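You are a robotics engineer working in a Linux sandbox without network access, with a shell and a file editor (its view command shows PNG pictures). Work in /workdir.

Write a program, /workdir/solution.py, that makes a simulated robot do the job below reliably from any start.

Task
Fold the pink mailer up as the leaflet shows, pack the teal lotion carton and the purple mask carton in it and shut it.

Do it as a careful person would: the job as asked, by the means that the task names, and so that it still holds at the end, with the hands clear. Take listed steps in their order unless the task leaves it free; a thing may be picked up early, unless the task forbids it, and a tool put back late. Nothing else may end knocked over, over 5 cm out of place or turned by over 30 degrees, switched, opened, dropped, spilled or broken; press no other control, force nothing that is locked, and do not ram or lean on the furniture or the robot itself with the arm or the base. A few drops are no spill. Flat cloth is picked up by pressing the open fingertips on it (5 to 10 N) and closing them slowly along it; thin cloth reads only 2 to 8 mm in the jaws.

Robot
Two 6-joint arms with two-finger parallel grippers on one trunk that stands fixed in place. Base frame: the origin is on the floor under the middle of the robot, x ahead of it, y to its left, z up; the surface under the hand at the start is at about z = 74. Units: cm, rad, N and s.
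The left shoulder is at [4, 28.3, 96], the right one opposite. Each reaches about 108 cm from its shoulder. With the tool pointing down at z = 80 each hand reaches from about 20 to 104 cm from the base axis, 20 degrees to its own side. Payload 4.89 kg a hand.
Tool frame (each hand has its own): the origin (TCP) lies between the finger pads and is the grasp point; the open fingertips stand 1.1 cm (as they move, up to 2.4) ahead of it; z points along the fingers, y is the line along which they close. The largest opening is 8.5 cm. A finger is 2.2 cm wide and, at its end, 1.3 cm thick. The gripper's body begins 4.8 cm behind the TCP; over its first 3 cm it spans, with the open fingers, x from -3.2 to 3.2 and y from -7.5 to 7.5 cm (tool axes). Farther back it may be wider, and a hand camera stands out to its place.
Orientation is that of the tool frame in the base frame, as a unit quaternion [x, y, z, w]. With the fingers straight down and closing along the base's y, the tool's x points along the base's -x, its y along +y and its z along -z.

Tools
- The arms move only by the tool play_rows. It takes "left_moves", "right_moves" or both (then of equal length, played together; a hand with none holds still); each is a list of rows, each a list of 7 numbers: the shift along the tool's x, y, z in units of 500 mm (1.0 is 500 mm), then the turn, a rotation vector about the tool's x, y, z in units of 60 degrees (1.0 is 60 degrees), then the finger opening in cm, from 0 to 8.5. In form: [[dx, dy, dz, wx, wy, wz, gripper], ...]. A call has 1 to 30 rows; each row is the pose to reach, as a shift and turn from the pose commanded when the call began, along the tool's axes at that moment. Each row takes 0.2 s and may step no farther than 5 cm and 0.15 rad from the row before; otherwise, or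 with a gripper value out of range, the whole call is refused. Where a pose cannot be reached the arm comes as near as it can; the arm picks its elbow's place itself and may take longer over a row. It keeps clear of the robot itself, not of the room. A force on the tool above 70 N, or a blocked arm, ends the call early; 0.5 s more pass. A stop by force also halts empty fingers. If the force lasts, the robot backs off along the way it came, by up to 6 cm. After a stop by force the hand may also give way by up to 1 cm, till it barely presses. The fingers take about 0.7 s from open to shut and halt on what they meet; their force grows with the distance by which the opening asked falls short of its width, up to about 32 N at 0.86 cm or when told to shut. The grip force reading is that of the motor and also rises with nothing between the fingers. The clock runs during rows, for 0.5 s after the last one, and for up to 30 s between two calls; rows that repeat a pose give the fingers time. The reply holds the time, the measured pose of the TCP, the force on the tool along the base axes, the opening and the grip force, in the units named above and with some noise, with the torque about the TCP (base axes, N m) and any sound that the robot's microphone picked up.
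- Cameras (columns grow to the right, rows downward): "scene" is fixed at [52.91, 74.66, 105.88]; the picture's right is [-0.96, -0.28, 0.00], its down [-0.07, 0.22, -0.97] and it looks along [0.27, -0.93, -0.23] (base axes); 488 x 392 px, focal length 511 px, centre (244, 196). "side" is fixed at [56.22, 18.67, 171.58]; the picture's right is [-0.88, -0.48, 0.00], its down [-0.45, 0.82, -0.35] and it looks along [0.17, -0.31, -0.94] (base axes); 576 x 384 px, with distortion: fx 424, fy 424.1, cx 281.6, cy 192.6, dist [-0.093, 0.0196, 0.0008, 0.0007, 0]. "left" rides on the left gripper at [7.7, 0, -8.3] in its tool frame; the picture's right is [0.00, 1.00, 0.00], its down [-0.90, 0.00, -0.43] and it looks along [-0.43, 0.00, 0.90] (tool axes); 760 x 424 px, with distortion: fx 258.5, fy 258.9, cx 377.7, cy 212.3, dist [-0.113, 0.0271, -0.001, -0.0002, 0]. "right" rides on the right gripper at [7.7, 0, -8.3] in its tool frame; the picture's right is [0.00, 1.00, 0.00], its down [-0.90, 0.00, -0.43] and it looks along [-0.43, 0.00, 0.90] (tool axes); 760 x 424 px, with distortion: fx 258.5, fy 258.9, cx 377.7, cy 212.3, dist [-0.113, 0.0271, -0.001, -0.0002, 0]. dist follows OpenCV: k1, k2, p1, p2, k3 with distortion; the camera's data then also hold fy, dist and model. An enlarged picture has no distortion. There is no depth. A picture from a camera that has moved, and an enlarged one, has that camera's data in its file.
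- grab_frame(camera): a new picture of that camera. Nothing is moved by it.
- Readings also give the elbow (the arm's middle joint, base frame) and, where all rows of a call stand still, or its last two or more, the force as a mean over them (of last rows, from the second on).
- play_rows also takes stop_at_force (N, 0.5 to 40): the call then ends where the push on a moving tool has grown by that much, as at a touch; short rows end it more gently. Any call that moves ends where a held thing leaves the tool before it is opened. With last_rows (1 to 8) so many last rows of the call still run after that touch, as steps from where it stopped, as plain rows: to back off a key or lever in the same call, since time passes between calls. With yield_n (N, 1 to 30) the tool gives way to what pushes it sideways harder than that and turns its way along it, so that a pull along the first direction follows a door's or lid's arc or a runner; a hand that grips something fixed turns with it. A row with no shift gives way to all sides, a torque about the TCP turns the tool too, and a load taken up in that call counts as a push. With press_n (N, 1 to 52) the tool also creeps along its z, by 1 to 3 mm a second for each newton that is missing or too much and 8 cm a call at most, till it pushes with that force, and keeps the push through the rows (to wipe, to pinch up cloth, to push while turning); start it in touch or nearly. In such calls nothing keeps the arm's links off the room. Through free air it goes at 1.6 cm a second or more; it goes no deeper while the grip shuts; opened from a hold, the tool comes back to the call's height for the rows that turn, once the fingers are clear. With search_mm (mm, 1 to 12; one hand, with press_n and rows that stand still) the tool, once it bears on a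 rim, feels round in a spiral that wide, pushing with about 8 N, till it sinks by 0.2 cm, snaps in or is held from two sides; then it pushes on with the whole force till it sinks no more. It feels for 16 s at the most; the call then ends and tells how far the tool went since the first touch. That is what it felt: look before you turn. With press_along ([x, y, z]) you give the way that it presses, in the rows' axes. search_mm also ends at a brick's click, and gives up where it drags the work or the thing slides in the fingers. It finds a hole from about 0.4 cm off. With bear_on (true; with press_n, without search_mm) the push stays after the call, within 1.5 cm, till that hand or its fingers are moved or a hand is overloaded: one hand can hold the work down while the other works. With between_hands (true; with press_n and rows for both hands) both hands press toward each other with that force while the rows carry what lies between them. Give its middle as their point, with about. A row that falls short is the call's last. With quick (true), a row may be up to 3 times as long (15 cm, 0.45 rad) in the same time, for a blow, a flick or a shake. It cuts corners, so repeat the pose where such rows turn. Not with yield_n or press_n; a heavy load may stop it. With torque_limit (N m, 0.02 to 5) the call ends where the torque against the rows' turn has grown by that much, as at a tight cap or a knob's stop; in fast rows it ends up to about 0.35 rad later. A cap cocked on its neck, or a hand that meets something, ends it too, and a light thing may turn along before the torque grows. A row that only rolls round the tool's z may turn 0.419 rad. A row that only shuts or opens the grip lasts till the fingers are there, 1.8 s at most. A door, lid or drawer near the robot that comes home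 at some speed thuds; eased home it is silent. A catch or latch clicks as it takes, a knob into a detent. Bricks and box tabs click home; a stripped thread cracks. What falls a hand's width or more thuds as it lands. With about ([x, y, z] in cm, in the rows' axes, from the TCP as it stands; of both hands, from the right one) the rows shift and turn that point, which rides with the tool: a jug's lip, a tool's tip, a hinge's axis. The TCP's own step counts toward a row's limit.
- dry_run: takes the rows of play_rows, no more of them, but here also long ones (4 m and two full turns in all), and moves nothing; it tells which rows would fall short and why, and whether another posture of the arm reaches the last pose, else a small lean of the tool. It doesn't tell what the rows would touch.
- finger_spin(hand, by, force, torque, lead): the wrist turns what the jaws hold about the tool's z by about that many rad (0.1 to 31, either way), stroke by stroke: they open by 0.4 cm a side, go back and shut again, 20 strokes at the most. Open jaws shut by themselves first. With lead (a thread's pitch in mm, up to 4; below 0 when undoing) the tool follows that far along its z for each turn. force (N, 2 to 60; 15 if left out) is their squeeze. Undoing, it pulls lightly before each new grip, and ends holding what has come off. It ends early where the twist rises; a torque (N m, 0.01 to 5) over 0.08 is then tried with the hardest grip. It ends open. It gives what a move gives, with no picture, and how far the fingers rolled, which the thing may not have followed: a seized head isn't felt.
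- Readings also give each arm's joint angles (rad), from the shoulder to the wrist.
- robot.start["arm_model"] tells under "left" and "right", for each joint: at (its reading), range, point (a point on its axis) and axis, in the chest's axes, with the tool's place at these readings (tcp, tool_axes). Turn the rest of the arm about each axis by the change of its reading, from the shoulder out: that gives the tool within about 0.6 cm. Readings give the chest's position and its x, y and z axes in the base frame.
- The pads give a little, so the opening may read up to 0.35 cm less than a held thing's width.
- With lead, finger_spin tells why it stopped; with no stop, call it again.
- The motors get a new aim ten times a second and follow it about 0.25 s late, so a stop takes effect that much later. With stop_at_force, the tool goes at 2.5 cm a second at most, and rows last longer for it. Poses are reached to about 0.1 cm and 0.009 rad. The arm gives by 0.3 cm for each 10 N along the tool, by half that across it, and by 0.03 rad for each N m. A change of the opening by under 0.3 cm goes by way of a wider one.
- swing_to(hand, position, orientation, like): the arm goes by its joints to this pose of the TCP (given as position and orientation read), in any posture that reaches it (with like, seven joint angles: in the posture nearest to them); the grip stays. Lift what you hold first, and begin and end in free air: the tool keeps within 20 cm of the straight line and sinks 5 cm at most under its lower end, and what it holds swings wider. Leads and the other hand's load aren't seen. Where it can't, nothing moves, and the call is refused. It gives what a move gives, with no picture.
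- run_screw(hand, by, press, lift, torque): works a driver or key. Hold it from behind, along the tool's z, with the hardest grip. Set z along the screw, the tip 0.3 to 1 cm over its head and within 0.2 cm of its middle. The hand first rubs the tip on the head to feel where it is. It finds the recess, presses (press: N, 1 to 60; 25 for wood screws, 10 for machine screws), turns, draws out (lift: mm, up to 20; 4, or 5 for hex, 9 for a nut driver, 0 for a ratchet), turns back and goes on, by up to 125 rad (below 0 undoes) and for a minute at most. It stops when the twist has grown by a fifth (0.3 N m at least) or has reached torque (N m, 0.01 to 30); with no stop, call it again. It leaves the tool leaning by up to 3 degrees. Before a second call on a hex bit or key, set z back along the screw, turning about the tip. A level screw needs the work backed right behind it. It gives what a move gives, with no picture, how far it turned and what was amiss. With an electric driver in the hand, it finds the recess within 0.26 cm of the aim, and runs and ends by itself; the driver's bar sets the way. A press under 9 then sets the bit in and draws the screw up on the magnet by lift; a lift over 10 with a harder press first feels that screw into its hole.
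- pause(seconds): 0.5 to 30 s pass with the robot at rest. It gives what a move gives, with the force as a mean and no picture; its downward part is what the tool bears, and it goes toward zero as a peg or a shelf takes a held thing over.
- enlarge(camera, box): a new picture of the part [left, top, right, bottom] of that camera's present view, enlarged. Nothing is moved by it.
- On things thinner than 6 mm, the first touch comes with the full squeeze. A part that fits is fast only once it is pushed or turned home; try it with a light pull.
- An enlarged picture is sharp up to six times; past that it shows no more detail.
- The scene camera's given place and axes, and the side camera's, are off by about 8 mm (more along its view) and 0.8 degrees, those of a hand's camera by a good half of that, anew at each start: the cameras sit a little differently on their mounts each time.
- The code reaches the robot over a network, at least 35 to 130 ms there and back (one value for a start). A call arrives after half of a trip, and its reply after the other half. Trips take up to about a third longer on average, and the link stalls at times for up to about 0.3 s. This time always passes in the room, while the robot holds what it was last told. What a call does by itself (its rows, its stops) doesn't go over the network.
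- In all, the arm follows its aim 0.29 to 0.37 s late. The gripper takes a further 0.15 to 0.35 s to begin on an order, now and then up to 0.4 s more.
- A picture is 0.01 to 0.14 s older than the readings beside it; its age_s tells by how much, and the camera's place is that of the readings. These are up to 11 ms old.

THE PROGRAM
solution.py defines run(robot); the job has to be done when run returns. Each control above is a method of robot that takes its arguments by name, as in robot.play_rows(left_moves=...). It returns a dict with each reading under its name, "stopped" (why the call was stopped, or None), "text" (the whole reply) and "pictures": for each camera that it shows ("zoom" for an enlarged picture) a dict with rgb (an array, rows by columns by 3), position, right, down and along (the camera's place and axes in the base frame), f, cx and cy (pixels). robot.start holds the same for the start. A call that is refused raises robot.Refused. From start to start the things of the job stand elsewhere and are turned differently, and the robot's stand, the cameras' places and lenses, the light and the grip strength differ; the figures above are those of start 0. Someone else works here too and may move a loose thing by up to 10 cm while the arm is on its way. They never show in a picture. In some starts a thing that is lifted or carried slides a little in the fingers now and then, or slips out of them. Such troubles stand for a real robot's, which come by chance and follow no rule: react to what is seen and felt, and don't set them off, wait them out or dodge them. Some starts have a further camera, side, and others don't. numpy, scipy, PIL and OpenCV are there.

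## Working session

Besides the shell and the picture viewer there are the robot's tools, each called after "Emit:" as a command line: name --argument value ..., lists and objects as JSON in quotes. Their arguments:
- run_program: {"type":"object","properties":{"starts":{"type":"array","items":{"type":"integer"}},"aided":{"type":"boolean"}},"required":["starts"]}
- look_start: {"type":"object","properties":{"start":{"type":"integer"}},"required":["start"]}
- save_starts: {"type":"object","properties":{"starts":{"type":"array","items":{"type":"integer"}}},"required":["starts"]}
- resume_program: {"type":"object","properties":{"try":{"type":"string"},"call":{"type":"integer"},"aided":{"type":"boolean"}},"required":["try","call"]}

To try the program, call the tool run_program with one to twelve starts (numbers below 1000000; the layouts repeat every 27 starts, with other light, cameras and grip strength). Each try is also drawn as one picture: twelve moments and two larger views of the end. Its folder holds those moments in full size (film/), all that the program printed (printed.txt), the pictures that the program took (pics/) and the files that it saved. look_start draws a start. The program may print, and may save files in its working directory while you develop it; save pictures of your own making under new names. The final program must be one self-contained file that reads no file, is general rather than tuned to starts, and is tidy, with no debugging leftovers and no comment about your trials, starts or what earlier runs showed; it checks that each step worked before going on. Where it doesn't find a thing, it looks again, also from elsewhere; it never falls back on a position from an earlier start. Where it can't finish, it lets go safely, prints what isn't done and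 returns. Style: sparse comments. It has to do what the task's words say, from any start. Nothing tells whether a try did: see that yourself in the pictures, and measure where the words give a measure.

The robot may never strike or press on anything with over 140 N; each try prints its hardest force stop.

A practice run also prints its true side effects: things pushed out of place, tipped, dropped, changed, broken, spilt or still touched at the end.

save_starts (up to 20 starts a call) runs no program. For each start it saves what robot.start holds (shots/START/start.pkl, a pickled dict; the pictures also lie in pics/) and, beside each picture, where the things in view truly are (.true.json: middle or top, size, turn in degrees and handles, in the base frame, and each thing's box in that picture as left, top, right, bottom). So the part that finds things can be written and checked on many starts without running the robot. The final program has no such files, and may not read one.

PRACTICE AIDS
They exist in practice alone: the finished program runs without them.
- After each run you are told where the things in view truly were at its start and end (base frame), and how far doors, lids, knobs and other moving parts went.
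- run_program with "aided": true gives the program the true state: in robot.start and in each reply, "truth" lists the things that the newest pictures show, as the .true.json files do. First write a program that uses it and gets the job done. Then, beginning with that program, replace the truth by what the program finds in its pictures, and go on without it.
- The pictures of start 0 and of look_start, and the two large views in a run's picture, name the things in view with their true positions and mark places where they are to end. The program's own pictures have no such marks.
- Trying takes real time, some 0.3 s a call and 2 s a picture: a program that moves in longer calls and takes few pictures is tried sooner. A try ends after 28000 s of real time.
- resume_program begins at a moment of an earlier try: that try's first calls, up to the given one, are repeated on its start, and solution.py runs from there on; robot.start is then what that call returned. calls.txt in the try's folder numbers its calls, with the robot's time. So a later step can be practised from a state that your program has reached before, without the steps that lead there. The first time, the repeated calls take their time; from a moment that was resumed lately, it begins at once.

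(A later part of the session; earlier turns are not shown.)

```bash
cd /workdir && cat dev/core.py
```

```text
import re

import cv2
import numpy as np
from scipy.spatial.transform import Rotation as Rot

HANDS = ('left', 'right')
HAND = {-1: 'left', 1: 'right'}
UP = np.array([0., 0., 1.])
DOWN = np.diag([-1., 1., -1.])
SHUT, OPEN = 0., 8.5
CARD = .24


class Trouble(Exception):
    pass


def vec(*v):
    return np.array(v, float)


def unit(v):
    return np.asarray(v, float) / np.linalg.norm(v)


def sin(deg):
    return np.sin(np.radians(deg))


def cos(deg):
    return np.cos(np.radians(deg))


def wrap(deg):
    return (deg + 180) % 360 - 180


def rotv(v):
    return cv2.Rodrigues(np.asarray(v, float))[0]


def rz(deg):
    return rotv([0, 0, np.radians(deg)])


def turn_between(a, b):
    return Rot.from_matrix(a.T @ b).as_rotvec()


def split(R):
    """Tool orientation as a lean vector and a roll from straight down."""
    axis = np.cross(UP, -R[:, 2])
    size = np.linalg.norm(axis)
    lean = axis / size * np.arctan2(size, -R[2, 2]) if size > 1e-9 else np.zeros(3)
    Z = rotv(-lean) @ R @ DOWN
    return np.r_[lean[:2], np.arctan2(Z[1, 0], Z[0, 0])]


def join(a):
    return rotv([a[0], a[1], 0]) @ rotv([0, 0, a[2]]) @ DOWN


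def tip_length(grip):
    return np.sqrt(5.7 ** 2 - max(grip / 2 - .68, 0) ** 2) - 3.31


def tip(point, R, grip=SHUT):
    """Pose that puts the middle of the fingertips at the point."""
    return point - R[:, 2] * tip_length(grip), R, grip


def against(point, normal, R, grip=SHUT):
    """Pose in which the fingertips just touch the face with this outward normal."""
    x, y, z = np.abs(normal @ R)
    return tip(point + normal * (1.1 * x + grip / 2 * y + max(.75 * y, 1.3 * y - .6 * z)), R, grip)


def shifted(pose, by):
    return pose[0] + by, pose[1], pose[2]


def backed(pose, by):
    return shifted(pose, -by * pose[1][:, 2])


def swung(pose, pivot, axis, deg):
    R = rotv(axis * np.radians(deg))
    return pivot + R @ (pose[0] - pivot), R @ pose[1], pose[2]


def as_row(start, pose):
    shift, turn = (pose[0] - start[0]) @ start[1] / 50, turn_between(start[1], pose[1]) / np.radians(60)
    return [float(v) for v in (*shift, *turn, np.clip(pose[2], SHUT, OPEN))]


class Place:
    """Frame on the table: x to the right (mirrored for side -1), y ahead, z up."""

    def __init__(self, origin, yaw=-90., side=1):
        self.origin, self.yaw, self.side = np.asarray(origin, float), yaw, side
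        self.axes = rz(yaw) @ np.diag([side, 1., 1.])

    def on(self, side):
        return Place(self.origin, self.yaw, side)

    def at(self, *p):
        return self.origin + self.axes @ vec(*p)

    def dir(self, *v):
        return self.axes @ vec(*v)

    def local(self, p):
        return (np.asarray(p) - self.origin) @ self.axes

    def tool(self, toward=0., lean=0., roll=0.):
        """Tool leaning toward an azimuth; at roll 0 its camera is on the near side, at 90 toward +x."""
        axis = np.cross(UP, self.dir(cos(toward), sin(toward), 0))
        return rotv(axis * np.radians(lean)) @ rz(self.yaw + 90 + self.side * roll) @ DOWN


class Arms:
    def __init__(self, robot):
        self.robot, self.last = robot, robot.start
        self.aim = {}
        for h in HANDS:
            grip = self.opening(h)
            self.aim[h] = (*self.pose(h), min(grip, OPEN) if grip > .45 else SHUT)

    def pose(self, h):
        return vec(*self.last[h + '_position']), Rot.from_quat(self.last[h + '_orientation']).as_matrix()

    def opening(self, h):
        return self.last[h + '_opening']

    def force(self, h):
        return vec(*self.last.get(h + '_mean force', self.last[h + '_ft_force']))

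    def rows(self, ways, step, turn):
        now = {h: self.aim[h] for h in ways}
        rows = {h: [] for h in ways}
        for k in range(max(map(len, ways.values()))):
            goal = {h: w[min(k, len(w) - 1)] for h, w in ways.items()}
            ends = {h: (split(now[h][1]), split(goal[h][1])) for h in ways}
            n = max(max(np.linalg.norm(goal[h][0] - now[h][0]) / step, np.linalg.norm(b - a) * 1.15 / turn)
                    for h, (a, b) in ends.items())
            n = max(1, int(np.ceil(n - 1e-6)))
            for h, (a, b) in ends.items():
                (p, _, g), (q, _, e) = now[h], goal[h]
                rows[h] += [(p + (q - p) * t, join(a + (b - a) * t), g + (e - g) * t) for t in np.arange(1, n + 1) / n]
            now = goal
        return rows

    def move(self, ways, step=3.5, turn=.14, settle=0, carrying=False, **options):
        """Play waypoints (position, orientation, opening) per hand; returns why it stopped, if it did."""
        rows = {h: r + r[-1:] * settle for h, r in self.rows(ways, step, turn).items()}
        while any(rows.values()):
            moves = {h + '_moves': [as_row(self.aim[h], pose) for pose in r[:30]] for h, r in rows.items()}
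            self.last = reply = self.robot.play_rows(**moves, **options)
            stopped, played = reply['stopped'], max(map(len, moves.values()))
            if stopped:
                row = re.search(r'row (\d+)', stopped)
                played = min(played, int(row.group(1))) if row else played
            elif any('out of reach' in key for key in reply):
                stopped = 'out of reach'
            for h, r in rows.items():
                goal = r[played - 1]
                self.aim[h] = (*self.pose(h), goal[2]) if stopped or 'press_n' in options else goal
            if stopped and (carrying or 'left the tool' not in stopped):
                return stopped
            if stopped:
                rows = self.rows({h: r[played - 1:] for h, r in rows.items()}, step * 1.01, turn * 1.01)
            else:
                rows = {h: r[played:] for h, r in rows.items()}

    def rest(self, ways, **options):
        """End in free air, where the measured pose is the commanded one; a press leaves the two apart."""
        self.run(ways, settle=2, **options)
        for h in ways:
            self.aim[h] = (*self.pose(h), self.aim[h][2])

    def run(self, ways, **options):
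        stopped = self.move(ways, **options)
        if stopped:
            raise Trouble(f'a move was stopped: {stopped}')

    def go(self, h, *way, **options):
        self.run({h: way}, **options)

    def both(self, left, right, **options):
        self.run({'left': left, 'right': right}, **options)

    def touch(self, h, *way, newtons=3, step=.35):
        return bool(self.move({h: way}, step=step, stop_at_force=newtons))

    def ease(self, h, *way, newtons=5):
        """Move slowly through what should be free air."""
        if self.touch(h, *way, newtons=newtons, step=1):
            raise Trouble(f'the {h} hand met something unexpected')

    def reaches(self, h, *way):
        rows = self.rows({h: way}, 60, .8)[h]
        try:
            return 'every row is in reach' in self.robot.dry_run(**{h + '_moves': [as_row(self.aim[h], r) for r in rows]})['text']
        except self.robot.Refused:
            return False

    def grip(self, h, opening):
        self.go(h, (*self.aim[h][:2], opening), settle=1)
        return self.opening(h)

    def shift(self, h, by, **options):
        return self.go(h, shifted(self.aim[h], by), **options)

    def wait(self, seconds):
        self.last = self.robot.pause(seconds=seconds)

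    def bear(self, h, newtons):
        """Press straight down and keep pressing."""
        along = [float(v) for v in -UP @ self.aim[h][1]]
        self.go(h, self.aim[h], settle=6, press_n=newtons, press_along=along, bear_on=True)
```

```bash
cd /workdir && sed -n 1,520p dev/job.py
```

```text
SURVEY = [((22, 62, 37), (-90, 10, 0)), ((22, 76, 34), (0, 0, 90)), ((22, 76, 34), (0, 0, -90))]
SECOND_SURVEY = [((36, 60, 40), (-90, 15, 0)), ((13, 64, 41), (-90, 15, 0)), ((34, 72, 37), (0, 0, 90))]
PRESS_POINTS = [(18.5, 0), (-18.5, 0), (12, 0), (-12, 0), (0, -8.5), (6, -8.5), (-6, -8.5), (0, 23.5),
                (5, 18.5), (-5, 18.5), (0, 13), (6, 8), (-6, 8), (6, 0), (-6, 0)]
MIDDLE = (0, 4.5, 0)
FREE = {'x': 9, 'y': 9, 'yaw': 20}
ROLLED = {'outer': 90, 'top': 84, 'inner': 96, 'front ear': 90, 'back ear': 90}
LIDS = [{'lid': a, 'flap': b} for a, b in ((90, 88), (0, 45), (30, 50), (58, 65), (0, 0), (25, 0), (55, 0))]


def flap_crease(lid):
    return vec(5.3 - 9.96 * sin(lid), 6.22 + 9.96 * cos(lid))


def within_reach(side, p):
    return np.hypot(p[0] - 4, p[1] + 28.3 * side) < 91


def on_side(side, angles):
    return {f'{HAND[side]} {part}': angle for part, angle in angles.items()}


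def looseness(state):
    """How far each entry of the mailer's state may be from what is expected."""
    spread = dict(FREE)
    for wall in ('front', 'back'):
        if state.get(wall):
            spread[wall] = 8
            spread.update({f'{h} {wall} ear': 12 for h in HANDS if not state.get(h + ' outer')})
    if state.get('back'):
        spread.update({part: 12 if abs(state.get(part, 0)) > 20 else 2 for part in ('lid', 'flap', 'left wing', 'right wing')})
    spread.update({h + ' outer': 4 for h in HANDS if state.get(h + ' outer')})
    return spread


def near(a, b, distance, angle):
    return np.linalg.norm((a.origin - b.origin)[:2]) < distance and abs(wrap(a.yaw - b.yaw)) < angle


class Job:
    def __init__(self, robot):
        self.robot, self.arms = robot, Arms(robot)
        self.cameras = {h: Camera() for h in HANDS}
        self.top, self.cartons = 74., {}
        self.spot = self.mailer = self.leaflet = self.taken = None

    # Looking

    def look(self, *hands):
        return [View(self.robot.grab_frame(camera=h)['pictures'][h], self.cameras[h]) for h in hands or HANDS]

    def tour(self, stops):
        views, floor = [], Place([0, 0, self.top])
        for point, lean in stops:
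            self.arms.both(*([tip(floor.on(side).at(*point), floor.on(side).tool(*lean))] for side in HAND), step=4.5, settle=2)
            views += self.look()
        return views

    def survey(self):
        """Find the blank, calibrate both hand cameras on its outline, then find the rest."""
        anywhere = {'x': 78, 'y': 0, 'z': self.top, 'yaw': 0}
        for stops in (SURVEY, SECOND_SURVEY, SURVEY):
            views = self.tour(stops)
            for camera in self.cameras.values():
                camera.mount = np.zeros(6)
            guess = search(MAILER, views, anywhere, np.arange(52, 102, 2.5), np.arange(-40, 41, 2.5), np.arange(0, 360, 10))
            self.mailer, quality = fit(MAILER, views, guess, FREE, calibrate=True)
            self.edge = table_edge(views, self.top)
            if quality > .65 and self.edge:
                break
        else:
            raise Trouble('the flat mailer or the table edge is not found')
        self.see_leaflet(views)
        self.home = self.leaflet
        known = Plan.cover(MAILER, self.mailer)
        for carton in (TEAL, PURPLE):
            self.cartons[carton] = anywhere
            self.find_carton(carton, views)
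            known |= Plan.cover(carton, self.cartons[carton])
        self.clutter = Plan.clutter(views, self.top, known) & (Plan.x > self.edge + 1)
        blocked = Plan.y[self.clutter & (Plan.x < self.edge + 28) & (Plan.distance(known) > 4)]
        right, left = blocked[blocked < -15].max(initial=-75), blocked[blocked > 15].min(initial=75)
        centre = np.clip(0, right + 41, left - 41) if left - right > 82 else (left + right) / 2
        self.spot = Place([self.edge + 7.6, centre, self.top], -90)
        self.reversed = Place([max(self.edge + 12.5, 72.5), centre, self.top], 90)

    def see_leaflet(self, views):
        guess = self.leaflet or {'x': self.edge + 43, 'y': 0, 'z': self.top, 'yaw': -90}
        xs, ys = (np.arange(-r, r + 1, 1.5) for r in ((12, 12) if self.leaflet else (19.5, 42)))
        guess = search(LEAFLET, views, guess, guess['x'] + xs, guess['y'] + ys, np.arange(-135, -44, 5))
        found, quality = fit(LEAFLET, views, guess, FREE)
        if quality > .5:
            self.leaflet = found
        return quality > .5

    def see_carton(self, carton, views, radius):
        state = self.cartons[carton]
        for wide in (False, True):
            if wide:
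                xs, ys = (np.arange(max(state[k] - radius, a), min(state[k] + radius, b), 1.5) for k, a, b in (('x', 50, 112), ('y', -62, 62)))
                state = search(carton, views, state, xs, ys, np.arange(0, 180, 15))
            found, quality = fit(carton, views, state, FREE, reaches=(9, 6, 4, 3, 3))
            if quality > .45 and agreement(carton, views, found) > 9:
                self.cartons[carton] = found
                return True
        return False

    def find_carton(self, carton, views):
        if not (self.see_carton(carton, views, 70) or any(self.see_carton(carton, self.tour(s), 70) for s in (SECOND_SURVEY, SURVEY))):
            raise Trouble(f'the {carton.name} is not found')

    def see_mailer(self, views, options=({},), radius=14):
        """Fit each set of crease angles and keep the one that the pictures bear out, the first if in doubt."""
        for wide in (False, True):
            fits = []
            for option in options:
                guess = {**self.mailer, **option}
                if wide:
                    steps = np.arange(-radius, radius + 1, 2.)
                    guess = search(MAILER, views, guess, guess['x'] + steps, guess['y'] + steps, guess['yaw'] + np.arange(-48, 49, 6))
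                state, quality = fit(MAILER, views, guess, looseness(guess))
                fits.append((agreement(MAILER, views, state) + 4 * (not fits), quality, state))
            _, quality, state = max(fits, key=lambda f: f[0])
            if quality > .55:
                self.mailer = state
                return True
        return False

    def locate(self, *options):
        """Stand by and find the mailer; from elsewhere if that fails."""
        self.stand_by()
        self.views = self.look()
        if not self.see_mailer(self.views, options or ({},)):
            self.views = self.tour(SECOND_SURVEY)
            self.stand_by()
            if not self.see_mailer(self.views, options or ({},), 24):
                raise Trouble('the mailer is not found in the shape expected')
        return place_of(self.mailer)

    def confirm(self, *hands):
        """The mailer's place once it is held; it must not have been moved since the last look."""
        before = place_of(self.mailer)
        if not self.see_mailer(self.look(*hands)):
            return before
        if not near(before, place_of(self.mailer), 1.6, 6):
            raise Trouble('the mailer has moved')
        return place_of(self.mailer)

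    def glance(self, side, *options):
        """Look with one hand while the other holds on."""
        self.stand_by(side)
        if not self.see_mailer(self.look(HAND[side]), options):
            raise Trouble('the mailer is not seen')

    # Common moves

    def stand_by(self, *sides):
        frames = [self.spot.on(side) for side in sides or HAND]
        self.arms.rest({HAND[f.side]: [tip(f.at(25, -8, 22), f.tool(-20, 25))] for f in frames})

    def retreat(self):
        """Put back what was taken, let go and back both hands out along their fingers, then up."""
        arms = self.arms
        if self.taken and arms.opening(self.taken[0]) > 2.5:
            hand, pose = self.taken
            rise = max(self.top + 11 - arms.aim[hand][0][2], 0)
            arms.move({hand: [shifted(arms.aim[hand], rise * UP), shifted(pose, 10 * UP), shifted(pose, 1.5 * UP)]}, step=2)
            arms.touch(hand, pose)
        self.taken = None
        for hand in sorted(HANDS, key=lambda h: -arms.aim[h][0][2]):
            p, R = arms.pose(hand)
            arms.aim[hand] = p, R, arms.aim[hand][2]
            if .1 < arms.opening(hand) < 6:
                arms.move({hand: [(p, R, max(arms.opening(hand) + 1, 2.5))]}, settle=2)
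            out = backed(arms.aim[hand], 7)
            arms.move({hand: [out, shifted(out, UP * np.clip(self.top + 26 - out[0][2], 0, 16))]}, step=2)

    def persist(self, what, step, done, tries=3):
        for _ in range(tries):
            try:
                step()
            except Trouble as trouble:
                print(f'{what}: {trouble}')
                self.retreat()
            if done():
                return
        raise Trouble(f'could not {what}')

    # Cartons

    def grasps(self, carton, state, leans):
        for lean in leans:
            for yaw in sorted((wrap(state['yaw']), wrap(state['yaw'] + 180)), key=abs):
                for side in sorted(HAND, key=lambda s: s * state['y']):
                    if abs(yaw) < 125:
                        yield HAND[side], yaw, lean

    def grasp_pose(self, carton, state, yaw, lean):
        frame = place_of({**state, 'yaw': yaw - 90})
        return tip(frame.at(0, -max(lean - 15, 0) / 8, .35 + 1.1 * sin(lean)), frame.tool(-90, lean), carton.width)

    def choose_grasp(self, carton, state, leans):
        for hand, yaw, lean in self.grasps(carton, state, leans):
            pose = self.grasp_pose(carton, state, yaw, lean)
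            if self.arms.reaches(hand, shifted(pose, 9 * UP), pose):
                return hand, yaw, lean

    def pick(self, carton, leans):
        """Take the carton across its width; gives the hand and the tool's lean."""
        arms, wide = self.arms, min(carton.width + 3, OPEN)
        state = self.cartons[carton]
        grasp = self.choose_grasp(carton, state, leans)
        if not grasp:
            raise Trouble(f'the {carton.name} is out of reach')
        hand, yaw, lean = grasp
        pose = (*self.grasp_pose(carton, state, yaw, lean)[:2], wide)
        arms.go(hand, shifted(pose, UP * 20 - 5 * vec(1, 0, 0)), shifted(pose, 9 * UP), settle=2)
        self.see_carton(carton, self.look(hand), 14)
        now = self.cartons[carton]
        yaw += (now['yaw'] - yaw + 90) % 180 - 90
        if np.hypot(now['x'] - state['x'], now['y'] - state['y']) > 2 or abs(yaw - grasp[1]) > 15:
            raise Trouble(f'the {carton.name} has moved')
        pose = (*self.grasp_pose(carton, now, yaw, lean)[:2], wide)
        arms.go(hand, shifted(pose, 3 * UP), step=2.5)
        arms.ease(hand, pose)
        if abs(arms.grip(hand, carton.width - 1) - carton.width) > .55:
            arms.grip(hand, wide)
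            raise Trouble(f'the {carton.name} is not in the fingers')
        self.taken = hand, arms.aim[hand]
        arms.shift(hand, 3.5 * UP, step=1.5, carrying=True)
        return hand, lean

    def work_zone(self):
        """Table cells over which the blank and the fingers will pass."""
        x, y = Plan.x - self.edge, Plan.y - self.spot.origin[1]
        zone = (np.abs(y) < 36) & (x < 12) | (np.hypot(x - 9.5, y) < 24.5)
        blank = place_of(self.mailer)
        for _ in range(8):
            way = self.plan_stroke(blank, self.reversed)[0]
            for blank in way:
                zone |= Plan.cover(MAILER, state_of(blank))
            if near(blank, self.reversed, 1, 2):
                break
        return zone

    def park(self, carton, zone):
        arms, state = self.arms, self.cartons[carton]
        room = np.minimum(Plan.distance(zone) - 1.5, Plan.distance(self.clutter) - 5.5)
        if self.leaflet:
            x, y = Plan.local(place_of(self.leaflet))
            room = np.minimum(room, np.maximum(np.abs(x) - LEAFLET.width / 2, -y) - 10)
        for other in set(self.cartons) - {carton}:
            room = np.minimum(room, Plan.distance(Plan.cover(other, self.cartons[other])) - 4)
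        spots = [{**state, 'x': self.edge + x, 'y': y, 'yaw': 0} for x in range(12, 27, 2) for y in range(-58, 59, 2)]
        spots.sort(key=lambda s: np.hypot(s['x'] - state['x'], s['y'] - state['y']) - 30 * min(room[Plan.cover(carton, s)].min(), 0))
        hand, lean = self.pick(carton, (carton.lean, 20, 30))
        spot = next((s for s in spots[:12] if arms.reaches(hand, self.grasp_pose(carton, s, 0, min(lean, carton.lean)))), spots[0])
        pose = (*self.grasp_pose(carton, spot, 0, lean)[:2], arms.aim[hand][2])
        arms.go(hand, shifted(pose, 3.5 * UP), shifted(pose, 1.5 * UP), step=2.5, carrying=True)
        arms.touch(hand, pose)
        self.cartons[carton], self.taken = spot, None
        arms.grip(hand, carton.width + 2)
        arms.shift(hand, 14 * UP)

    def clear_way(self):
        """Move aside each carton that is in the way or too far off to be taken for packing."""
        for carton in self.cartons:
            def clear():
                state = self.cartons[carton]
                return (Plan.distance(self.work_zone())[Plan.cover(carton, state)].min() > .5
                        and self.choose_grasp(carton, state, [carton.lean]))

            def moved():
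                self.locate()
                self.find_carton(carton, self.views)
                return clear()

            if not clear():
                self.persist(f'move the {carton.name} aside', lambda: self.park(carton, self.work_zone()), moved, 4)

    def put_in(self, carton):
        """The teal carton goes on the floor against the back wall, the purple one across it."""
        arms = self.arms
        hand, _ = self.pick(carton, [carton.lean])
        side, grip = -1 if hand == 'left' else 1, arms.aim[hand][2]
        y, z, lean, roll = (.4, .78, 10, 0) if carton is TEAL else (-.5, 4.1, 20, 90)

        def at(frame, x, y, z):
            return (*tip(frame.at(x, y, z), frame.tool(-90, lean, roll), carton.width)[:2], grip)

        frame = place_of(self.mailer).on(side)
        arms.go(hand, at(frame, 23, -1, 4.5), at(frame, 17, -1, 8.3), step=2.5, settle=2, carrying=True)
        self.see_mailer(self.look(HAND[-side]))
        frame = place_of(self.mailer).on(side)
        arms.go(hand, at(frame, 17, -1, 8.3), at(frame, 0, -1, 8.3), at(frame, 0, y, 7.8), step=2, carrying=True)
        arms.touch(hand, at(frame, 0, y, z), step=.6)
        if arms.pose(hand)[0][2] > at(frame, 0, y, z + .9)[0][2]:
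            raise Trouble(f'the {carton.name} does not go in')
        self.taken = None
        arms.grip(hand, carton.width + 1)
        arms.go(hand, backed(arms.aim[hand], 2), backed(arms.aim[hand], 12), step=2)

    def is_inside(self, carton, box):
        frame = box.on(-1 if box.origin[1] > 0 else 1)
        hand = HAND[frame.side]
        self.arms.go(hand, tip(frame.at(2, 1, 26), frame.tool(-90, 10)), settle=2)
        view, = self.look(hand)
        self.stand_by(frame.side)
        x, y = np.meshgrid(np.arange(-7.75, 8, .5), np.arange(-4.75, 5, .5))
        opening = box.origin + np.dstack([x, y, 0 * x + 6.2]) @ box.axes.T
        return sample(view.colours[carton.colour][0], view.project(opening)).sum() / 4 > 6

    def pack(self, carton):
        def packed():
            if self.is_inside(carton, self.locate()):
                return True
            self.find_carton(carton, self.views)

        self.see_carton(carton, self.views, 14)
        self.persist(f'pack the {carton.name}', lambda: self.put_in(carton), packed, 4)
        del self.cartons[carton]

    # Moving the mailer

    def plan_stroke(self, blank, goal):
        """Largest part of the way to the goal that two fingertips pressed on the blank can slide it."""
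        start, end, turn = blank.at(*MIDDLE), goal.at(*MIDDLE), wrap(goal.yaw - blank.yaw)
        if np.linalg.norm(end - start) > 5 and abs(turn) > 15:
            turn = 0.
        best = None
        for part in np.linspace(1, .1, 10):
            if abs(turn * part) > 62:
                continue
            way = []
            for t in np.linspace(0, part, 9):
                yaw = blank.yaw + turn * t
                way.append(Place(start + (end - start) * t - rz(yaw) @ MIDDLE, yaw))
            tracks = [np.array([w.at(x, y, CARD) for w in way]) for x, y in PRESS_POINTS]
            tracks = [t for t in tracks if t[:, 0].min() > self.edge + 2.5 and t[:, 0].max() < self.edge + 30]
            for a in [t for t in tracks if all(within_reach(-1, p) for p in t)]:
                for b in [t for t in tracks if all(within_reach(1, p) for p in t)]:
                    span = np.linalg.norm(a[0] - b[0])
                    score = part * min(span, 34) ** 1.5 + .01 * span
                    if (a - b)[:, 1].min() > 15 and (best is None or score > best[0]):
                        best = score, way, (a, b), turn * part
        if best is None:
            raise Trouble('the blank is out of reach')
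        return best[1:]

    def slide(self, goal, stay=None):
        arms, blank = self.arms, place_of(self.mailer)
        way, tracks, turn = self.plan_stroke(blank, goal)
        ways = []
        for side, track in zip(HAND, tracks):
            rolls = np.linspace(-turn / 2, turn / 2, len(track)) * side
            ways.append([against(p, UP, self.spot.on(side).tool(-45, 24, r)) for p, r in zip(track, rolls)])
        arms.both(*([shifted(w[0], 11 * UP)] for w in ways), settle=2)
        self.confirm()
        arms.both(*([shifted(w[0], 2.5 * UP)] for w in ways), step=2.5)
        if arms.move({h: [shifted(w[0], .6 * UP)] for h, w in zip(HANDS, ways)}, step=1, stop_at_force=5):
            raise Trouble('something lies on the blank')
        arms.both(*([shifted(w[0], -.75 * UP)] for w in ways), step=.4, settle=1)
        arms.both(*([shifted(p, -.75 * UP) for p in w[1:]] for w in ways), step=.8, settle=1)
        self.mailer.update(state_of(way[-1]))
        arms.run({h: [shifted(w[-1], rise * UP) for rise in (0, .8, 2, 10)] for h, w in zip(HANDS, ways) if h != stay})

    def catch(self):
        """Where along the leaflet the blank is caught under it, and how deep."""
        if self.leaflet:
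            x, y, _ = place_of(self.leaflet).local(MAILER.rim(self.mailer)).T
            under = (np.abs(x) < LEAFLET.width / 2) & (y > 0)
            if under.any():
                return np.average(x[under], weights=y[under]), y[under].max()

    def near_corner(self):
        firm = Plan.distance(~Plan.cover(MAILER, self.mailer)) > 1.6
        return vec(*Plan.grid[firm][np.argmin((Plan.x + .05 * np.abs(Plan.y - self.mailer['y']))[firm])], self.top + CARD / 2)

    def on_board(self, leaflet, along, side):
        """Pose with the fingertips against the foot of the leaflet's board."""
        board, slope = place_of(leaflet), LEAFLET.slope
        point = board.at(along, 2 * cos(slope), .4 + 2 * sin(slope))
        return against(point, board.dir(0, -sin(slope), cos(slope)), board.on(side).tool(-60, 42))

    def pull_free(self):
        """Draw the blank until a corner overhangs the table, pinch it there and push the leaflet off."""
        arms, blank, (along, depth) = self.arms, place_of(self.mailer), self.catch()
        side = 1 if place_of(self.leaflet).at(along, 0, 0)[1] > 0 else -1
        hand, pusher = HAND[side], HAND[-side]
        draw = max(self.near_corner()[0] - self.edge + 3.5, depth + self.leaflet['x'] - self.home['x'], 0)
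        self.slide(Place(blank.origin - vec(1.35 * draw, 0, 0), blank.yaw), pusher)
        self.stand_by(side)
        views = self.look(hand)
        corner = self.see_mailer(views) and self.see_leaflet(views) and self.catch() and [self.near_corner()]
        if not corner or corner[0][0] > self.edge - 2.4:
            return self.lift_off(pusher)
        for toward in (-60, -50, -40, -30):
            R = self.spot.on(side).tool(toward, 90, toward)
            pinch = (*tip(corner[0] + 1.1 * R[:, 2], R)[:2], 4)
            way = shifted(backed(pinch, 3), 12 * UP), backed(pinch, 3)
            if arms.reaches(hand, *way, pinch):
                break
        arms.go(hand, way[0])
        arms.ease(hand, way[1], pinch)
        self.pinch(hand)
        self.lift_off(pusher)
        along, depth = self.catch()
        push = self.on_board(self.leaflet, np.clip(along, -18, 18), -side)
        ahead = unit((push[0] - corner[0]) * [1, 1, 0])
        arms.go(pusher, shifted(push, 9 * UP - 3 * ahead), shifted(push, -2 * ahead), step=2.5)
        for k in np.linspace(0, depth + 2.5, 6):
            arms.touch(pusher, shifted(push, k * ahead), newtons=40, step=.4)
        arms.go(pusher, backed(arms.aim[pusher], 4), shifted(backed(arms.aim[pusher], 6), 10 * UP), step=2.5)
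        self.let_go(hand, 4, 4)
        arms.shift(hand, 14 * UP)

    def put_leaflet_back(self):
        now, goal = ({HAND[side]: self.on_board(state, 12 * side, side) for side in HAND} for state in (self.leaflet, self.home))
        self.arms.run({h: [shifted(pose, vec(-4, 0, 10)), shifted(pose, vec(-2, 0, 0))] for h, pose in now.items()})
        self.arms.move({h: [pose] for h, pose in goal.items()}, step=.7, stop_at_force=15)
        self.arms.run({h: [backed(self.arms.aim[h], 12)] for h in HANDS})

    def free_blank(self):
        def look():
            self.locate()
            return self.see_leaflet(self.views) or self.see_leaflet(self.tour(SURVEY[:1]))

        if self.catch():
            self.persist('free the blank from the leaflet', self.pull_free, lambda: look() and not self.catch(), 5)
            for _ in range(2):
                if self.leaflet['x'] < self.home['x'] - 2 or abs(self.leaflet['yaw'] - self.home['yaw']) > 10:
                    self.put_leaflet_back()
                    look()

    def bring_to_edge(self):
        def in_place():
            blank = self.locate()
            off = blank.origin - self.reversed.origin
            self.see_leaflet(self.views)
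            for carton in self.cartons:
                self.see_carton(carton, self.views, 12)
            return abs(wrap(blank.yaw - self.reversed.yaw)) < 6 and abs(off[0]) < 1.5 and abs(off[1]) < 2.5

        def stroke():
            self.free_blank()
            self.clear_way()
            self.slide(self.reversed)

        if not in_place():
            self.persist('slide the blank to the edge', stroke, in_place, 8)

    def carry(self):
        """Carry the mailer by its upright tuck flap to where its front wall overhangs the table."""
        arms, box, goal = self.arms, place_of(self.mailer), self.spot
        side = -1 if box.origin[1] > 0 else 1
        hand, turn = HAND[side], wrap(goal.yaw - box.yaw)
        if abs(turn) > 150 and turn * side > 0:
            turn -= 360 * side
        rolls = [wrap(box.yaw + k) for k in (0, 180)]
        R = rz(min(rolls, key=lambda r: max(abs(r), abs(r + turn)) - .3 * side * r)) @ DOWN
        flap = MAILER.point(self.mailer, 'flap', 0, 26.5)
        arms.go(hand, shifted(arms.aim[hand], 6 * UP), tip(flap + 6 * UP, R, OPEN), tip(flap + 1 * UP, R, OPEN))
        arms.ease(hand, tip(flap - 3.2 * UP, R, OPEN))
        self.pinch(hand)
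        held = box.local(arms.aim[hand][0]) * [1, 0, 1] + [0, 5.45, 0]
        way = [(Place(goal.origin, box.yaw + turn * t).at(*held) + 1.2 * UP, rz(turn * t) @ R, SHUT) for t in np.linspace(0, 1, 2 + int(abs(turn) / 16))]
        arms.go(hand, shifted(arms.aim[hand], 1.2 * UP), *way, shifted(way[-1], -1.2 * UP), step=1.6, turn=.1, settle=1, carrying=True)
        self.mailer.update(state_of(goal))
        arms.grip(hand, OPEN)
        arms.shift(hand, 7 * UP)

    def put_in_place(self, depth=3.5, angle=9):
        def in_place():
            off = place_of(self.mailer).origin - self.spot.origin
            return abs(off[0]) < depth and abs(off[1]) < 3.5 and abs(wrap(self.mailer['yaw'] - self.spot.yaw)) < angle

        if not in_place() and max(abs(self.mailer.get(part, 0)) for part in ('lid', 'flap')) < 15:
            self.persist('carry the mailer into place', self.carry, lambda: self.locate() and in_place(), 4)
        return place_of(self.mailer)

    # Holding

    def pinch(self, hand):
        if not .1 < self.arms.grip(hand, SHUT) < .7:
            raise Trouble('the card is not between the fingers')

    def hold_front(self, side, slack=3., height=2.8, opening=4.5):
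        """The hand opposite the working side pinches the front wall and presses the box down."""
        box = self.put_in_place()
        arms, frame, hand = self.arms, box.on(side), HAND[-side]
        pose = (*tip(frame.at(-2.7, -5.15, height), frame.tool(180, 30, -90), 4.5)[:2], opening)
        pose = swung(pose, box.at(0, -5.15, .12), box.dir(1, 0, 0), slack)
        lean = frame.dir(0, -6.1 * cos(min(self.mailer['front'] + slack, 90)), 0)
        arms.go(hand, shifted(backed(pose, 10), frame.dir(0, -1, 0)), shifted(backed(pose, 5), lean), step=2.5)
        arms.ease(hand, shifted(backed(pose, 2), lean), pose)
        self.pinch(hand)
        arms.bear(hand, 14)
        return self.confirm(HAND[side]).on(side)

    def hold_top(self, side):
        """Two fingertips press on a side wall's outer edge, clear of the lid."""
        arms, frame, hand = self.arms, self.put_in_place().on(side), HAND[side]
        pose = tip(frame.at(9.45, -1.2, 6.2), frame.tool(0, 18, 90), 5)
        arms.go(hand, shifted(pose, frame.dir(4, 0, 8)), shifted(pose, .8 * UP), step=2.5, settle=1)
        arms.bear(hand, 20)
        return self.confirm(HAND[-side]).on(-side)

    def lift_off(self, hand):
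        pose = self.arms.aim[hand]
        self.arms.go(hand, shifted(pose, .8 * UP), shifted(pose, 2 * UP), shifted(backed(pose, 6), 8 * UP))

    def let_go(self, hand, opening=4.5, back=9):
        self.arms.grip(hand, opening)
        self.arms.go(hand, backed(self.arms.aim[hand], back), step=2.5)

    # Folding

    def fold_wall(self, wall):
```

```bash
cd /workdir && sed -n 520,812p dev/job.py
```

```text
    def fold_wall(self, wall):
        """Lift the near wall where it overhangs the table and crease it well past upright."""
        arms, side = self.arms, -1 if self.mailer['y'] > 0 else 1
        pusher, holder = HAND[side], HAND[-side]
        length, x, low, overlap, turn = (21.45, -4.5, 56, 2.4, 180) if wall == 'back' else (6.05, -6.3, 35, 1.8, 0)
        frame = Place(place_of(self.mailer).origin, self.mailer['yaw'] - turn, side)
        hold = against(frame.at(-13.4, 2.3, CARD), UP, frame.tool(180, 56, 90))
        arms.go(holder, shifted(hold, 10 * UP), shifted(hold, 1 * UP), settle=1)
        arms.bear(holder, 22)
        frame = Place(self.confirm(pusher).origin, self.mailer['yaw'] - turn, side)

        def push(angle, radius):
            normal = frame.dir(0, -sin(angle), -cos(angle))
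            point = frame.at(x, -5.15 - radius * cos(angle), .12 + radius * sin(angle)) + normal * .12
            return against(point, normal, frame.tool(-90, np.interp(angle, [35, 80, 95, 150], [35, low, low, 35])))

        far = length - overlap + .9
        under = shifted(push(0, far), -(1.45 * overlap + 1.2) * UP)
        before = shifted(under, frame.dir(0, -3.5, 0))
        arms.go(pusher, shifted(before, 14 * UP), before, settle=1)
        arms.ease(pusher, under)
        arms.go(pusher, *[push(a, far) for a in (0, 15, 30, 45, 60, 75, 85)], *[push(a, 4.4) for a in range(90, 140, 8)], step=1.4)
        arms.go(pusher, push(165, 4.4), step=.4)
        arms.wait(10)
        arms.go(pusher, *[push(a, 4.4) for a in np.linspace(165, 70, 6)], backed(push(70, 4.4), 6), step=1.2)
        self.lift_off(holder)

    def raise_wall(self, wall):
        def fold():
            if wall == 'front':
                self.put_in_place(.7, 4)
            elif not self.mailer.get(wall):
                self.bring_to_edge()
            self.fold_wall(wall)

        def upright():
            ears = {f'{h} {wall} ear': -12 for h in HANDS}
            self.locate(*[{wall: a, **ears} for a in (88, 70, 45)], {wall: 0, **dict.fromkeys(ears, 0)})
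            return self.mailer[wall] > 80

        self.persist(f'fold the {wall} wall up', fold, upright)

    def fold_ears(self, frame):
        arms, hand = self.arms, HAND[frame.side]

        def push(end, angle):
            toward, lean, roll, radius, z = (-20, 12, 0, 3.2, 2.4) if end < 0 else (
                np.interp(angle, [45, 75, 110, 145], v) for v in
                ([0, -25, -55, -75], [48, 37, 26, 24], [90, 62, 25, 0], [3.9, 3.7, 3.2, 3.2], [1.9, 2.2, 2.4, 2.4]))
            normal = frame.dir(sin(angle), end * cos(angle), 0)
            point = frame.at(8.49 + radius * cos(angle), end * (5.3 - radius * sin(angle)), z) + normal * .12
            return against(point, normal, frame.tool(toward, lean, roll))

        start = shifted(push(1, -30), frame.dir(0, 2, 0))
        outside = shifted(start, frame.dir(6, 0, 1))
        arms.go(hand, shifted(outside, frame.dir(4, -6, 6)), outside, start, step=2.5)
        arms.go(hand, *[push(1, a) for a in np.linspace(-30, 158, 13)], step=.8)
        arms.wait(5)
        arms.go(hand, *[push(1, a) for a in (140, 120, 100, 80)], step=.45)
        arms.shift(hand, frame.dir(2.3, 0, 0))
        start = shifted(push(-1, -30), frame.dir(0, -2, 0))
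        arms.go(hand, shifted(arms.aim[hand], frame.dir(0, -2, 7)), shifted(start, 7 * UP), start, step=2.5)
        arms.go(hand, *[push(-1, a) for a in np.linspace(-30, 158, 13)], step=.8)
        arms.wait(5)
        arms.go(hand, *[push(-1, a) for a in (140, 120, 100, 80)], step=.45)
        arms.go(hand, shifted(arms.aim[hand], frame.dir(1.5, 0, 0)), shifted(arms.aim[hand], frame.dir(3.5, 0, 7)), step=2)

    def turn_ears_in(self, side):
        def fold():
            self.fold_ears(self.hold_front(side))
            self.let_go(HAND[-side])

        def folded():
            self.locate(*[on_side(side, {'front ear': a, 'back ear': b}) for a in (85, 20) for b in (85, 20)])
            return min(self.mailer[f'{HAND[side]} {wall} ear'] for wall in ('front', 'back')) > 60

        self.persist(f'fold the {HAND[side]} ears in', fold, folded)

    def right_back_wall(self, frame):
        """Push the lid from behind until the back wall stands upright."""
        arms, hand = self.arms, HAND[frame.side]

        def push(angle):
            normal = frame.dir(0, sin(angle), -cos(angle))
            return against(frame.at(10.8, 5.15 + 11 * cos(angle), 11 * sin(angle)) + normal * .12, normal, frame.tool(0, 50, 90))

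        outside = frame.dir(5, 0, 2)
        arms.go(hand, shifted(push(58), outside), push(58), *[push(a) for a in (70, 80, 90, 96)], step=2.5, settle=1)
        arms.go(hand, push(80), shifted(push(80), outside), step=2.5)

    def nudge_ears(self, frame):
        """An ear that has sprung out would jam the rising wall."""
        arms, hand = self.arms, HAND[frame.side]
        for y, z in ((-1.8, 7), (1.8, 0)):
            outside, inside = (against(frame.at(x, y, 2), frame.dir(1, 0, 0), frame.tool(-50, 28)) for x in (11, 7.9))
            arms.go(hand, shifted(outside, frame.dir(z / 3, 0, z)), outside, step=2.5)
            arms.go(hand, inside, step=.8, settle=2)
            arms.go(hand, shifted(inside, frame.dir(1.6, 0, 0)), step=.3)
        arms.go(hand, outside, shifted(outside, frame.dir(4, -2, 4)))

    def roll_side(self, frame):
        """Raise the side wall, roll its inner wall over and press the tab into its slot."""
        arms, hand, holder = self.arms, HAND[frame.side], HAND[-frame.side]

        def lead(x, z, lean, grip):
            """Pose with the tip of the finger nearer the box at (x, z)."""
            R = rotv(np.cross(UP, frame.dir(1, 0, 0)) * np.radians(lean)) @ frame.tool(-90, 10)
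            return tip(frame.at(x, -.6, z) + frame.dir(cos(lean), 0, -sin(lean)) * (grip / 2 + .375), R, grip)

        def raising(angle):
            lean, grip = np.interp(angle, [20, 90], [45, 28]), np.interp(angle, [45, 90], [0, 5.5])
            return lead(8.82 + 10.2 * cos(angle) + .5 * sin(angle), 10.2 * sin(angle) - .3 * cos(angle) - .3, lean, grip)

        def tucking(angle):
            lean, first = np.interp(angle, [0, 90, 135, 170], [28, 22, 12, 0]), min(angle, 90)
            gap = .12 + .375 * abs(cos(angle + lean))
            x = 8.82 - .68 * sin(first) - 4.1 * sin(angle) + gap * cos(angle)
            z = 6.22 + .68 * cos(first) + 4.1 * cos(angle) + gap * sin(angle)
            return lead(x, z + np.interp(angle, [150, 180], [-.3, .5]), lean, 5.5 if angle < 70 else min(5.5, (9.05 - x) / cos(lean) - .375))

        level = (*arms.pose(holder), SHUT)
        pivot = frame.at(-8.9 if self.mailer.get(holder + ' outer') else -21.5, 0, 0)
        tilt = np.degrees(5.6 / np.linalg.norm(frame.at(21.6, 0, 0) - pivot))
        half, full = (swung(level, pivot, np.cross(frame.dir(1, 0, 0), UP), a) for a in (tilt / 2, tilt))
        under = lead(19.4, 2.1, 45, SHUT)
        outside = shifted(under, frame.dir(5.5, 0, 0))
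        arms.go(hand, shifted(outside, 8 * UP), outside)
        arms.go(holder, half, full, step=.6, settle=1)
        arms.go(hand, under, step=1.5)
        arms.go(holder, half, level, step=.6)
        arms.bear(holder, 16)
        arms.go(hand, *[raising(a) for a in range(20, 91, 10)], step=1.2)
        for part in ((15, 30, 45), (60, 75, 90), (105, 120, 135), (145, 155), (165, 172), (180,)):
            arms.go(hand, *[tucking(a) for a in part], step=.5, settle=2)
        if arms.grip(hand, .4) > 1.5:
            raise Trouble('the inner wall has not rolled in')
        arms.shift(hand, -1.5 * UP, step=.3, settle=2)
        arms.grip(hand, 3)
        arms.shift(hand, 6.5 * UP, step=2)

    def press_home(self, frame):
        arms, hand = self.arms, HAND[frame.side]
        pose = tip(frame.at(8.45, -.6, 6.4), frame.tool(-90, 10))
        arms.go(hand, shifted(pose, 2 * UP), settle=3)
        arms.go(hand, shifted(pose, -1 * UP), step=.4, settle=3)
        arms.go(hand, shifted(pose, 1 * UP), shifted(pose, 7 * UP), step=1.5)

    def lock_side(self, side):
        def roll():
            frame = self.hold_front(side)
            if not self.mailer.get(HAND[-side] + ' outer'):
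                self.right_back_wall(frame)
            self.nudge_ears(frame)
            self.roll_side(frame)
            self.let_go(HAND[-side])
            self.press_home(frame)

        def locked():
            others = [(0, 0, 0), (40, 0, 0), (50, 40, 40), (75, 50, 50)]
            self.locate(on_side(side, ROLLED), *[on_side(side, dict(zip(ROLLED, angles))) for angles in others])
            return self.mailer[HAND[side] + ' inner'] == ROLLED['inner'] and self.mailer[HAND[side] + ' outer'] > 85

        self.persist(f'lock the {HAND[side]} side wall', roll, locked)

    def fold_wing(self, frame):
        arms, hand = self.arms, HAND[frame.side]

        def push(angle, radius=4.3):
            normal = frame.dir(sin(angle), cos(angle), 0)
            point = frame.at(7.7 + radius * cos(angle), np.interp(angle, [100, 170], [4.8, 5.6]) - radius * sin(angle), 11.6) + normal * .12
            toward, lean, roll = (np.interp(angle, [0, 20, 60, 100, 150], v) for v in
                                  ([0, 0, -25, -60, -85], [50, 46, 34, 26, 28], [90, 90, 60, 25, 0]))
            return against(point, normal, frame.tool(toward, lean, roll))

        start = shifted(push(0), frame.dir(0, 2.6, 0))
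        outside = shifted(start, frame.dir(5, 0, 2))
        arms.go(hand, shifted(outside, frame.dir(3, -4, 4)), outside, start, step=2.5)
        for part in np.linspace(0, 180, 18).reshape(6, 3):
            arms.go(hand, *[push(a) for a in part], step=.8)
        arms.wait(4)
        out = shifted(push(85), frame.dir(2, 0, 0))
        arms.go(hand, *[push(a) for a in (160, 140, 120, 100, 85)], out, shifted(out, frame.dir(4, -3, 5)), step=1.2)

    def turn_wing_in(self, side):
        name = HAND[side] + ' wing'

        def fold():
            self.fold_wing(self.hold_front(side, -1.5, 3.9, 2.8))
            self.let_go(HAND[-side], 2.5)

        self.persist(f'fold the {name} in', fold, lambda: self.locate(*[{name: a} for a in (96, 60, 25, 0)]) and self.mailer[name] > 84)

    def lid_angle(self):
        return self.mailer['back'] + self.mailer.get('lid', 0) - 90

    def fold_flap(self, frame):
        arms, hand = self.arms, HAND[frame.side]

        def hold(lid, lean, grip=SHUT):
            y, z = flap_crease(lid) + 2.2 * vec(-sin(lean), cos(lean))
            return (*tip(frame.at(1.5, y, z), frame.tool(-90, lean, 90), 7)[:2], grip)

        lid = max(self.lid_angle(), 0)
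        lean = np.clip(lid + self.mailer.get('flap', 0), 0, 75)
        pinch = hold(lid, lean, 7)
        arms.go(hand, shifted(backed(pinch, 8), frame.dir(8, -4, 0)), backed(pinch, 6), step=2.5)
        arms.ease(hand, pinch)
        self.pinch(hand)
        way = [hold(lid + (-13 - lid) * t, lean + (81 - lean) * t) for t in np.linspace(0, 1, 13)]
        arms.go(hand, *way, step=1.5, turn=.1)
        arms.wait(8)
        arms.go(hand, hold(-8, 45), turn=.1)
        self.let_go(hand, 5)

    def shut_lid(self, frame):
        arms, hand = self.arms, HAND[frame.side]

        def jaws(lid, flap=None, lean=0.):
            """One fingertip on the lid behind the flap's crease, the other on the flap or wide open."""
            crease, below, grip = flap_crease(lid), np.interp(lid, [0, 40], [1.3, 2.4]), OPEN
            back = crease + below * vec(sin(lid), -cos(lid)) + .12 * vec(cos(lid), sin(lid))
            if flap is not None:
                a = lid + flap
                span = back - crease - vec(.12 * cos(a) - 3.4 * sin(a), .12 * sin(a) + 3.4 * cos(a))
                lean, grip = np.degrees(np.arctan2(span[1], span[0])), np.linalg.norm(span)
            y, z = back - grip / 2 * vec(cos(lean), sin(lean))
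            return tip(frame.at(0, y, z - np.interp(lid, [20, 50], [0, .45])), frame.tool(-90, lean, 90), grip)

        first = min(self.lid_angle() - 8, 45)
        above = shifted(jaws(first, lean=12), 7.5 * UP)
        arms.go(hand, shifted(above, frame.dir(8, -7, 2)), shifted(above, frame.dir(0, -4, 1)), above, step=2.5)
        arms.ease(hand, jaws(first))
        arms.go(hand, *[jaws(first + (50 - first) * t, lean=-14 * t ** .5) for t in np.linspace(0, 1, 7)], step=.8)
        for part in ((40, 52, 64, 75), (90, 100, 110)):
            arms.go(hand, *[jaws(50, a) for a in part], step=.5, turn=.07, settle=1)
        arms.go(hand, jaws(55, 110), jaws(60, 110), jaws(65, 108), step=.5, turn=.07, settle=1)
        arms.go(hand, jaws(66, lean=20), *[jaws(a, lean=10) for a in (72, 80, 86, 91)], step=.5, turn=.07)
        arms.wait(10)
        arms.go(hand, shifted(arms.aim[hand], 2 * UP), step=1)
        arms.shift(hand, 12 * UP)

    def right_front_wall(self, frame):
        """The tuck flap spreads the front wall on its way in; push it back against the flap."""
        arms, hand = self.arms, HAND[frame.side]
        outside, home = (against(frame.at(0, y, 4.2), frame.dir(0, -1, 0), frame.tool(-90, 30)) for y in (-8.5, -5.1))
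        arms.go(hand, shifted(outside, 7 * UP), outside, step=2.5)
        arms.touch(hand, home, newtons=12, step=.5)
        arms.wait(2)
        arms.go(hand, outside, shifted(outside, 9 * UP), step=1.5)

    def close(self):
        def shut():
            side = -1 if self.mailer['y'] > 0 else 1
            frame = self.hold_top(-side)
            if self.mailer.get('flap', 0) < 30:
                self.fold_flap(frame)
                self.glance(side, *LIDS[1:])
            if self.mailer['flap'] < 30:
                raise Trouble('the tuck flap is not folded')
            self.shut_lid(frame)
            self.glance(side, *LIDS)
            if self.mailer['lid'] > 75:
                self.right_front_wall(frame)
            self.lift_off(HAND[-side])

        self.persist('shut the lid', shut, lambda: self.locate(*LIDS) and self.mailer['lid'] > 75)

    def steps(self):
        yield 'find the things', self.survey
        for wall in ('back', 'front'):
            yield f'fold the {wall} wall up', lambda: self.raise_wall(wall)
        for side in (1, -1):
            yield f'fold the {HAND[side]} ears in', lambda: self.turn_ears_in(side)
        for side in (-1, 1):
            yield f'lock the {HAND[side]} side wall', lambda: self.lock_side(side)
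        for carton in (TEAL, PURPLE):
            yield f'pack the {carton.name}', lambda: self.pack(carton)
        for side in (1, -1):
            yield f'fold the {HAND[side]} wing in', lambda: self.turn_wing_in(side)
        yield 'shut the lid', self.close


def run(robot):
    job = Job(robot)
    steps = job.steps()
    for what, step in steps:
        try:
            step()
        except (Trouble, robot.Refused) as trouble:
            print(f'Stopped: {trouble}. Not done: ' + ', '.join([what] + [later for later, _ in steps]) + '.')
            job.retreat()
            return
    print('The mailer is folded, packed and shut.')
```

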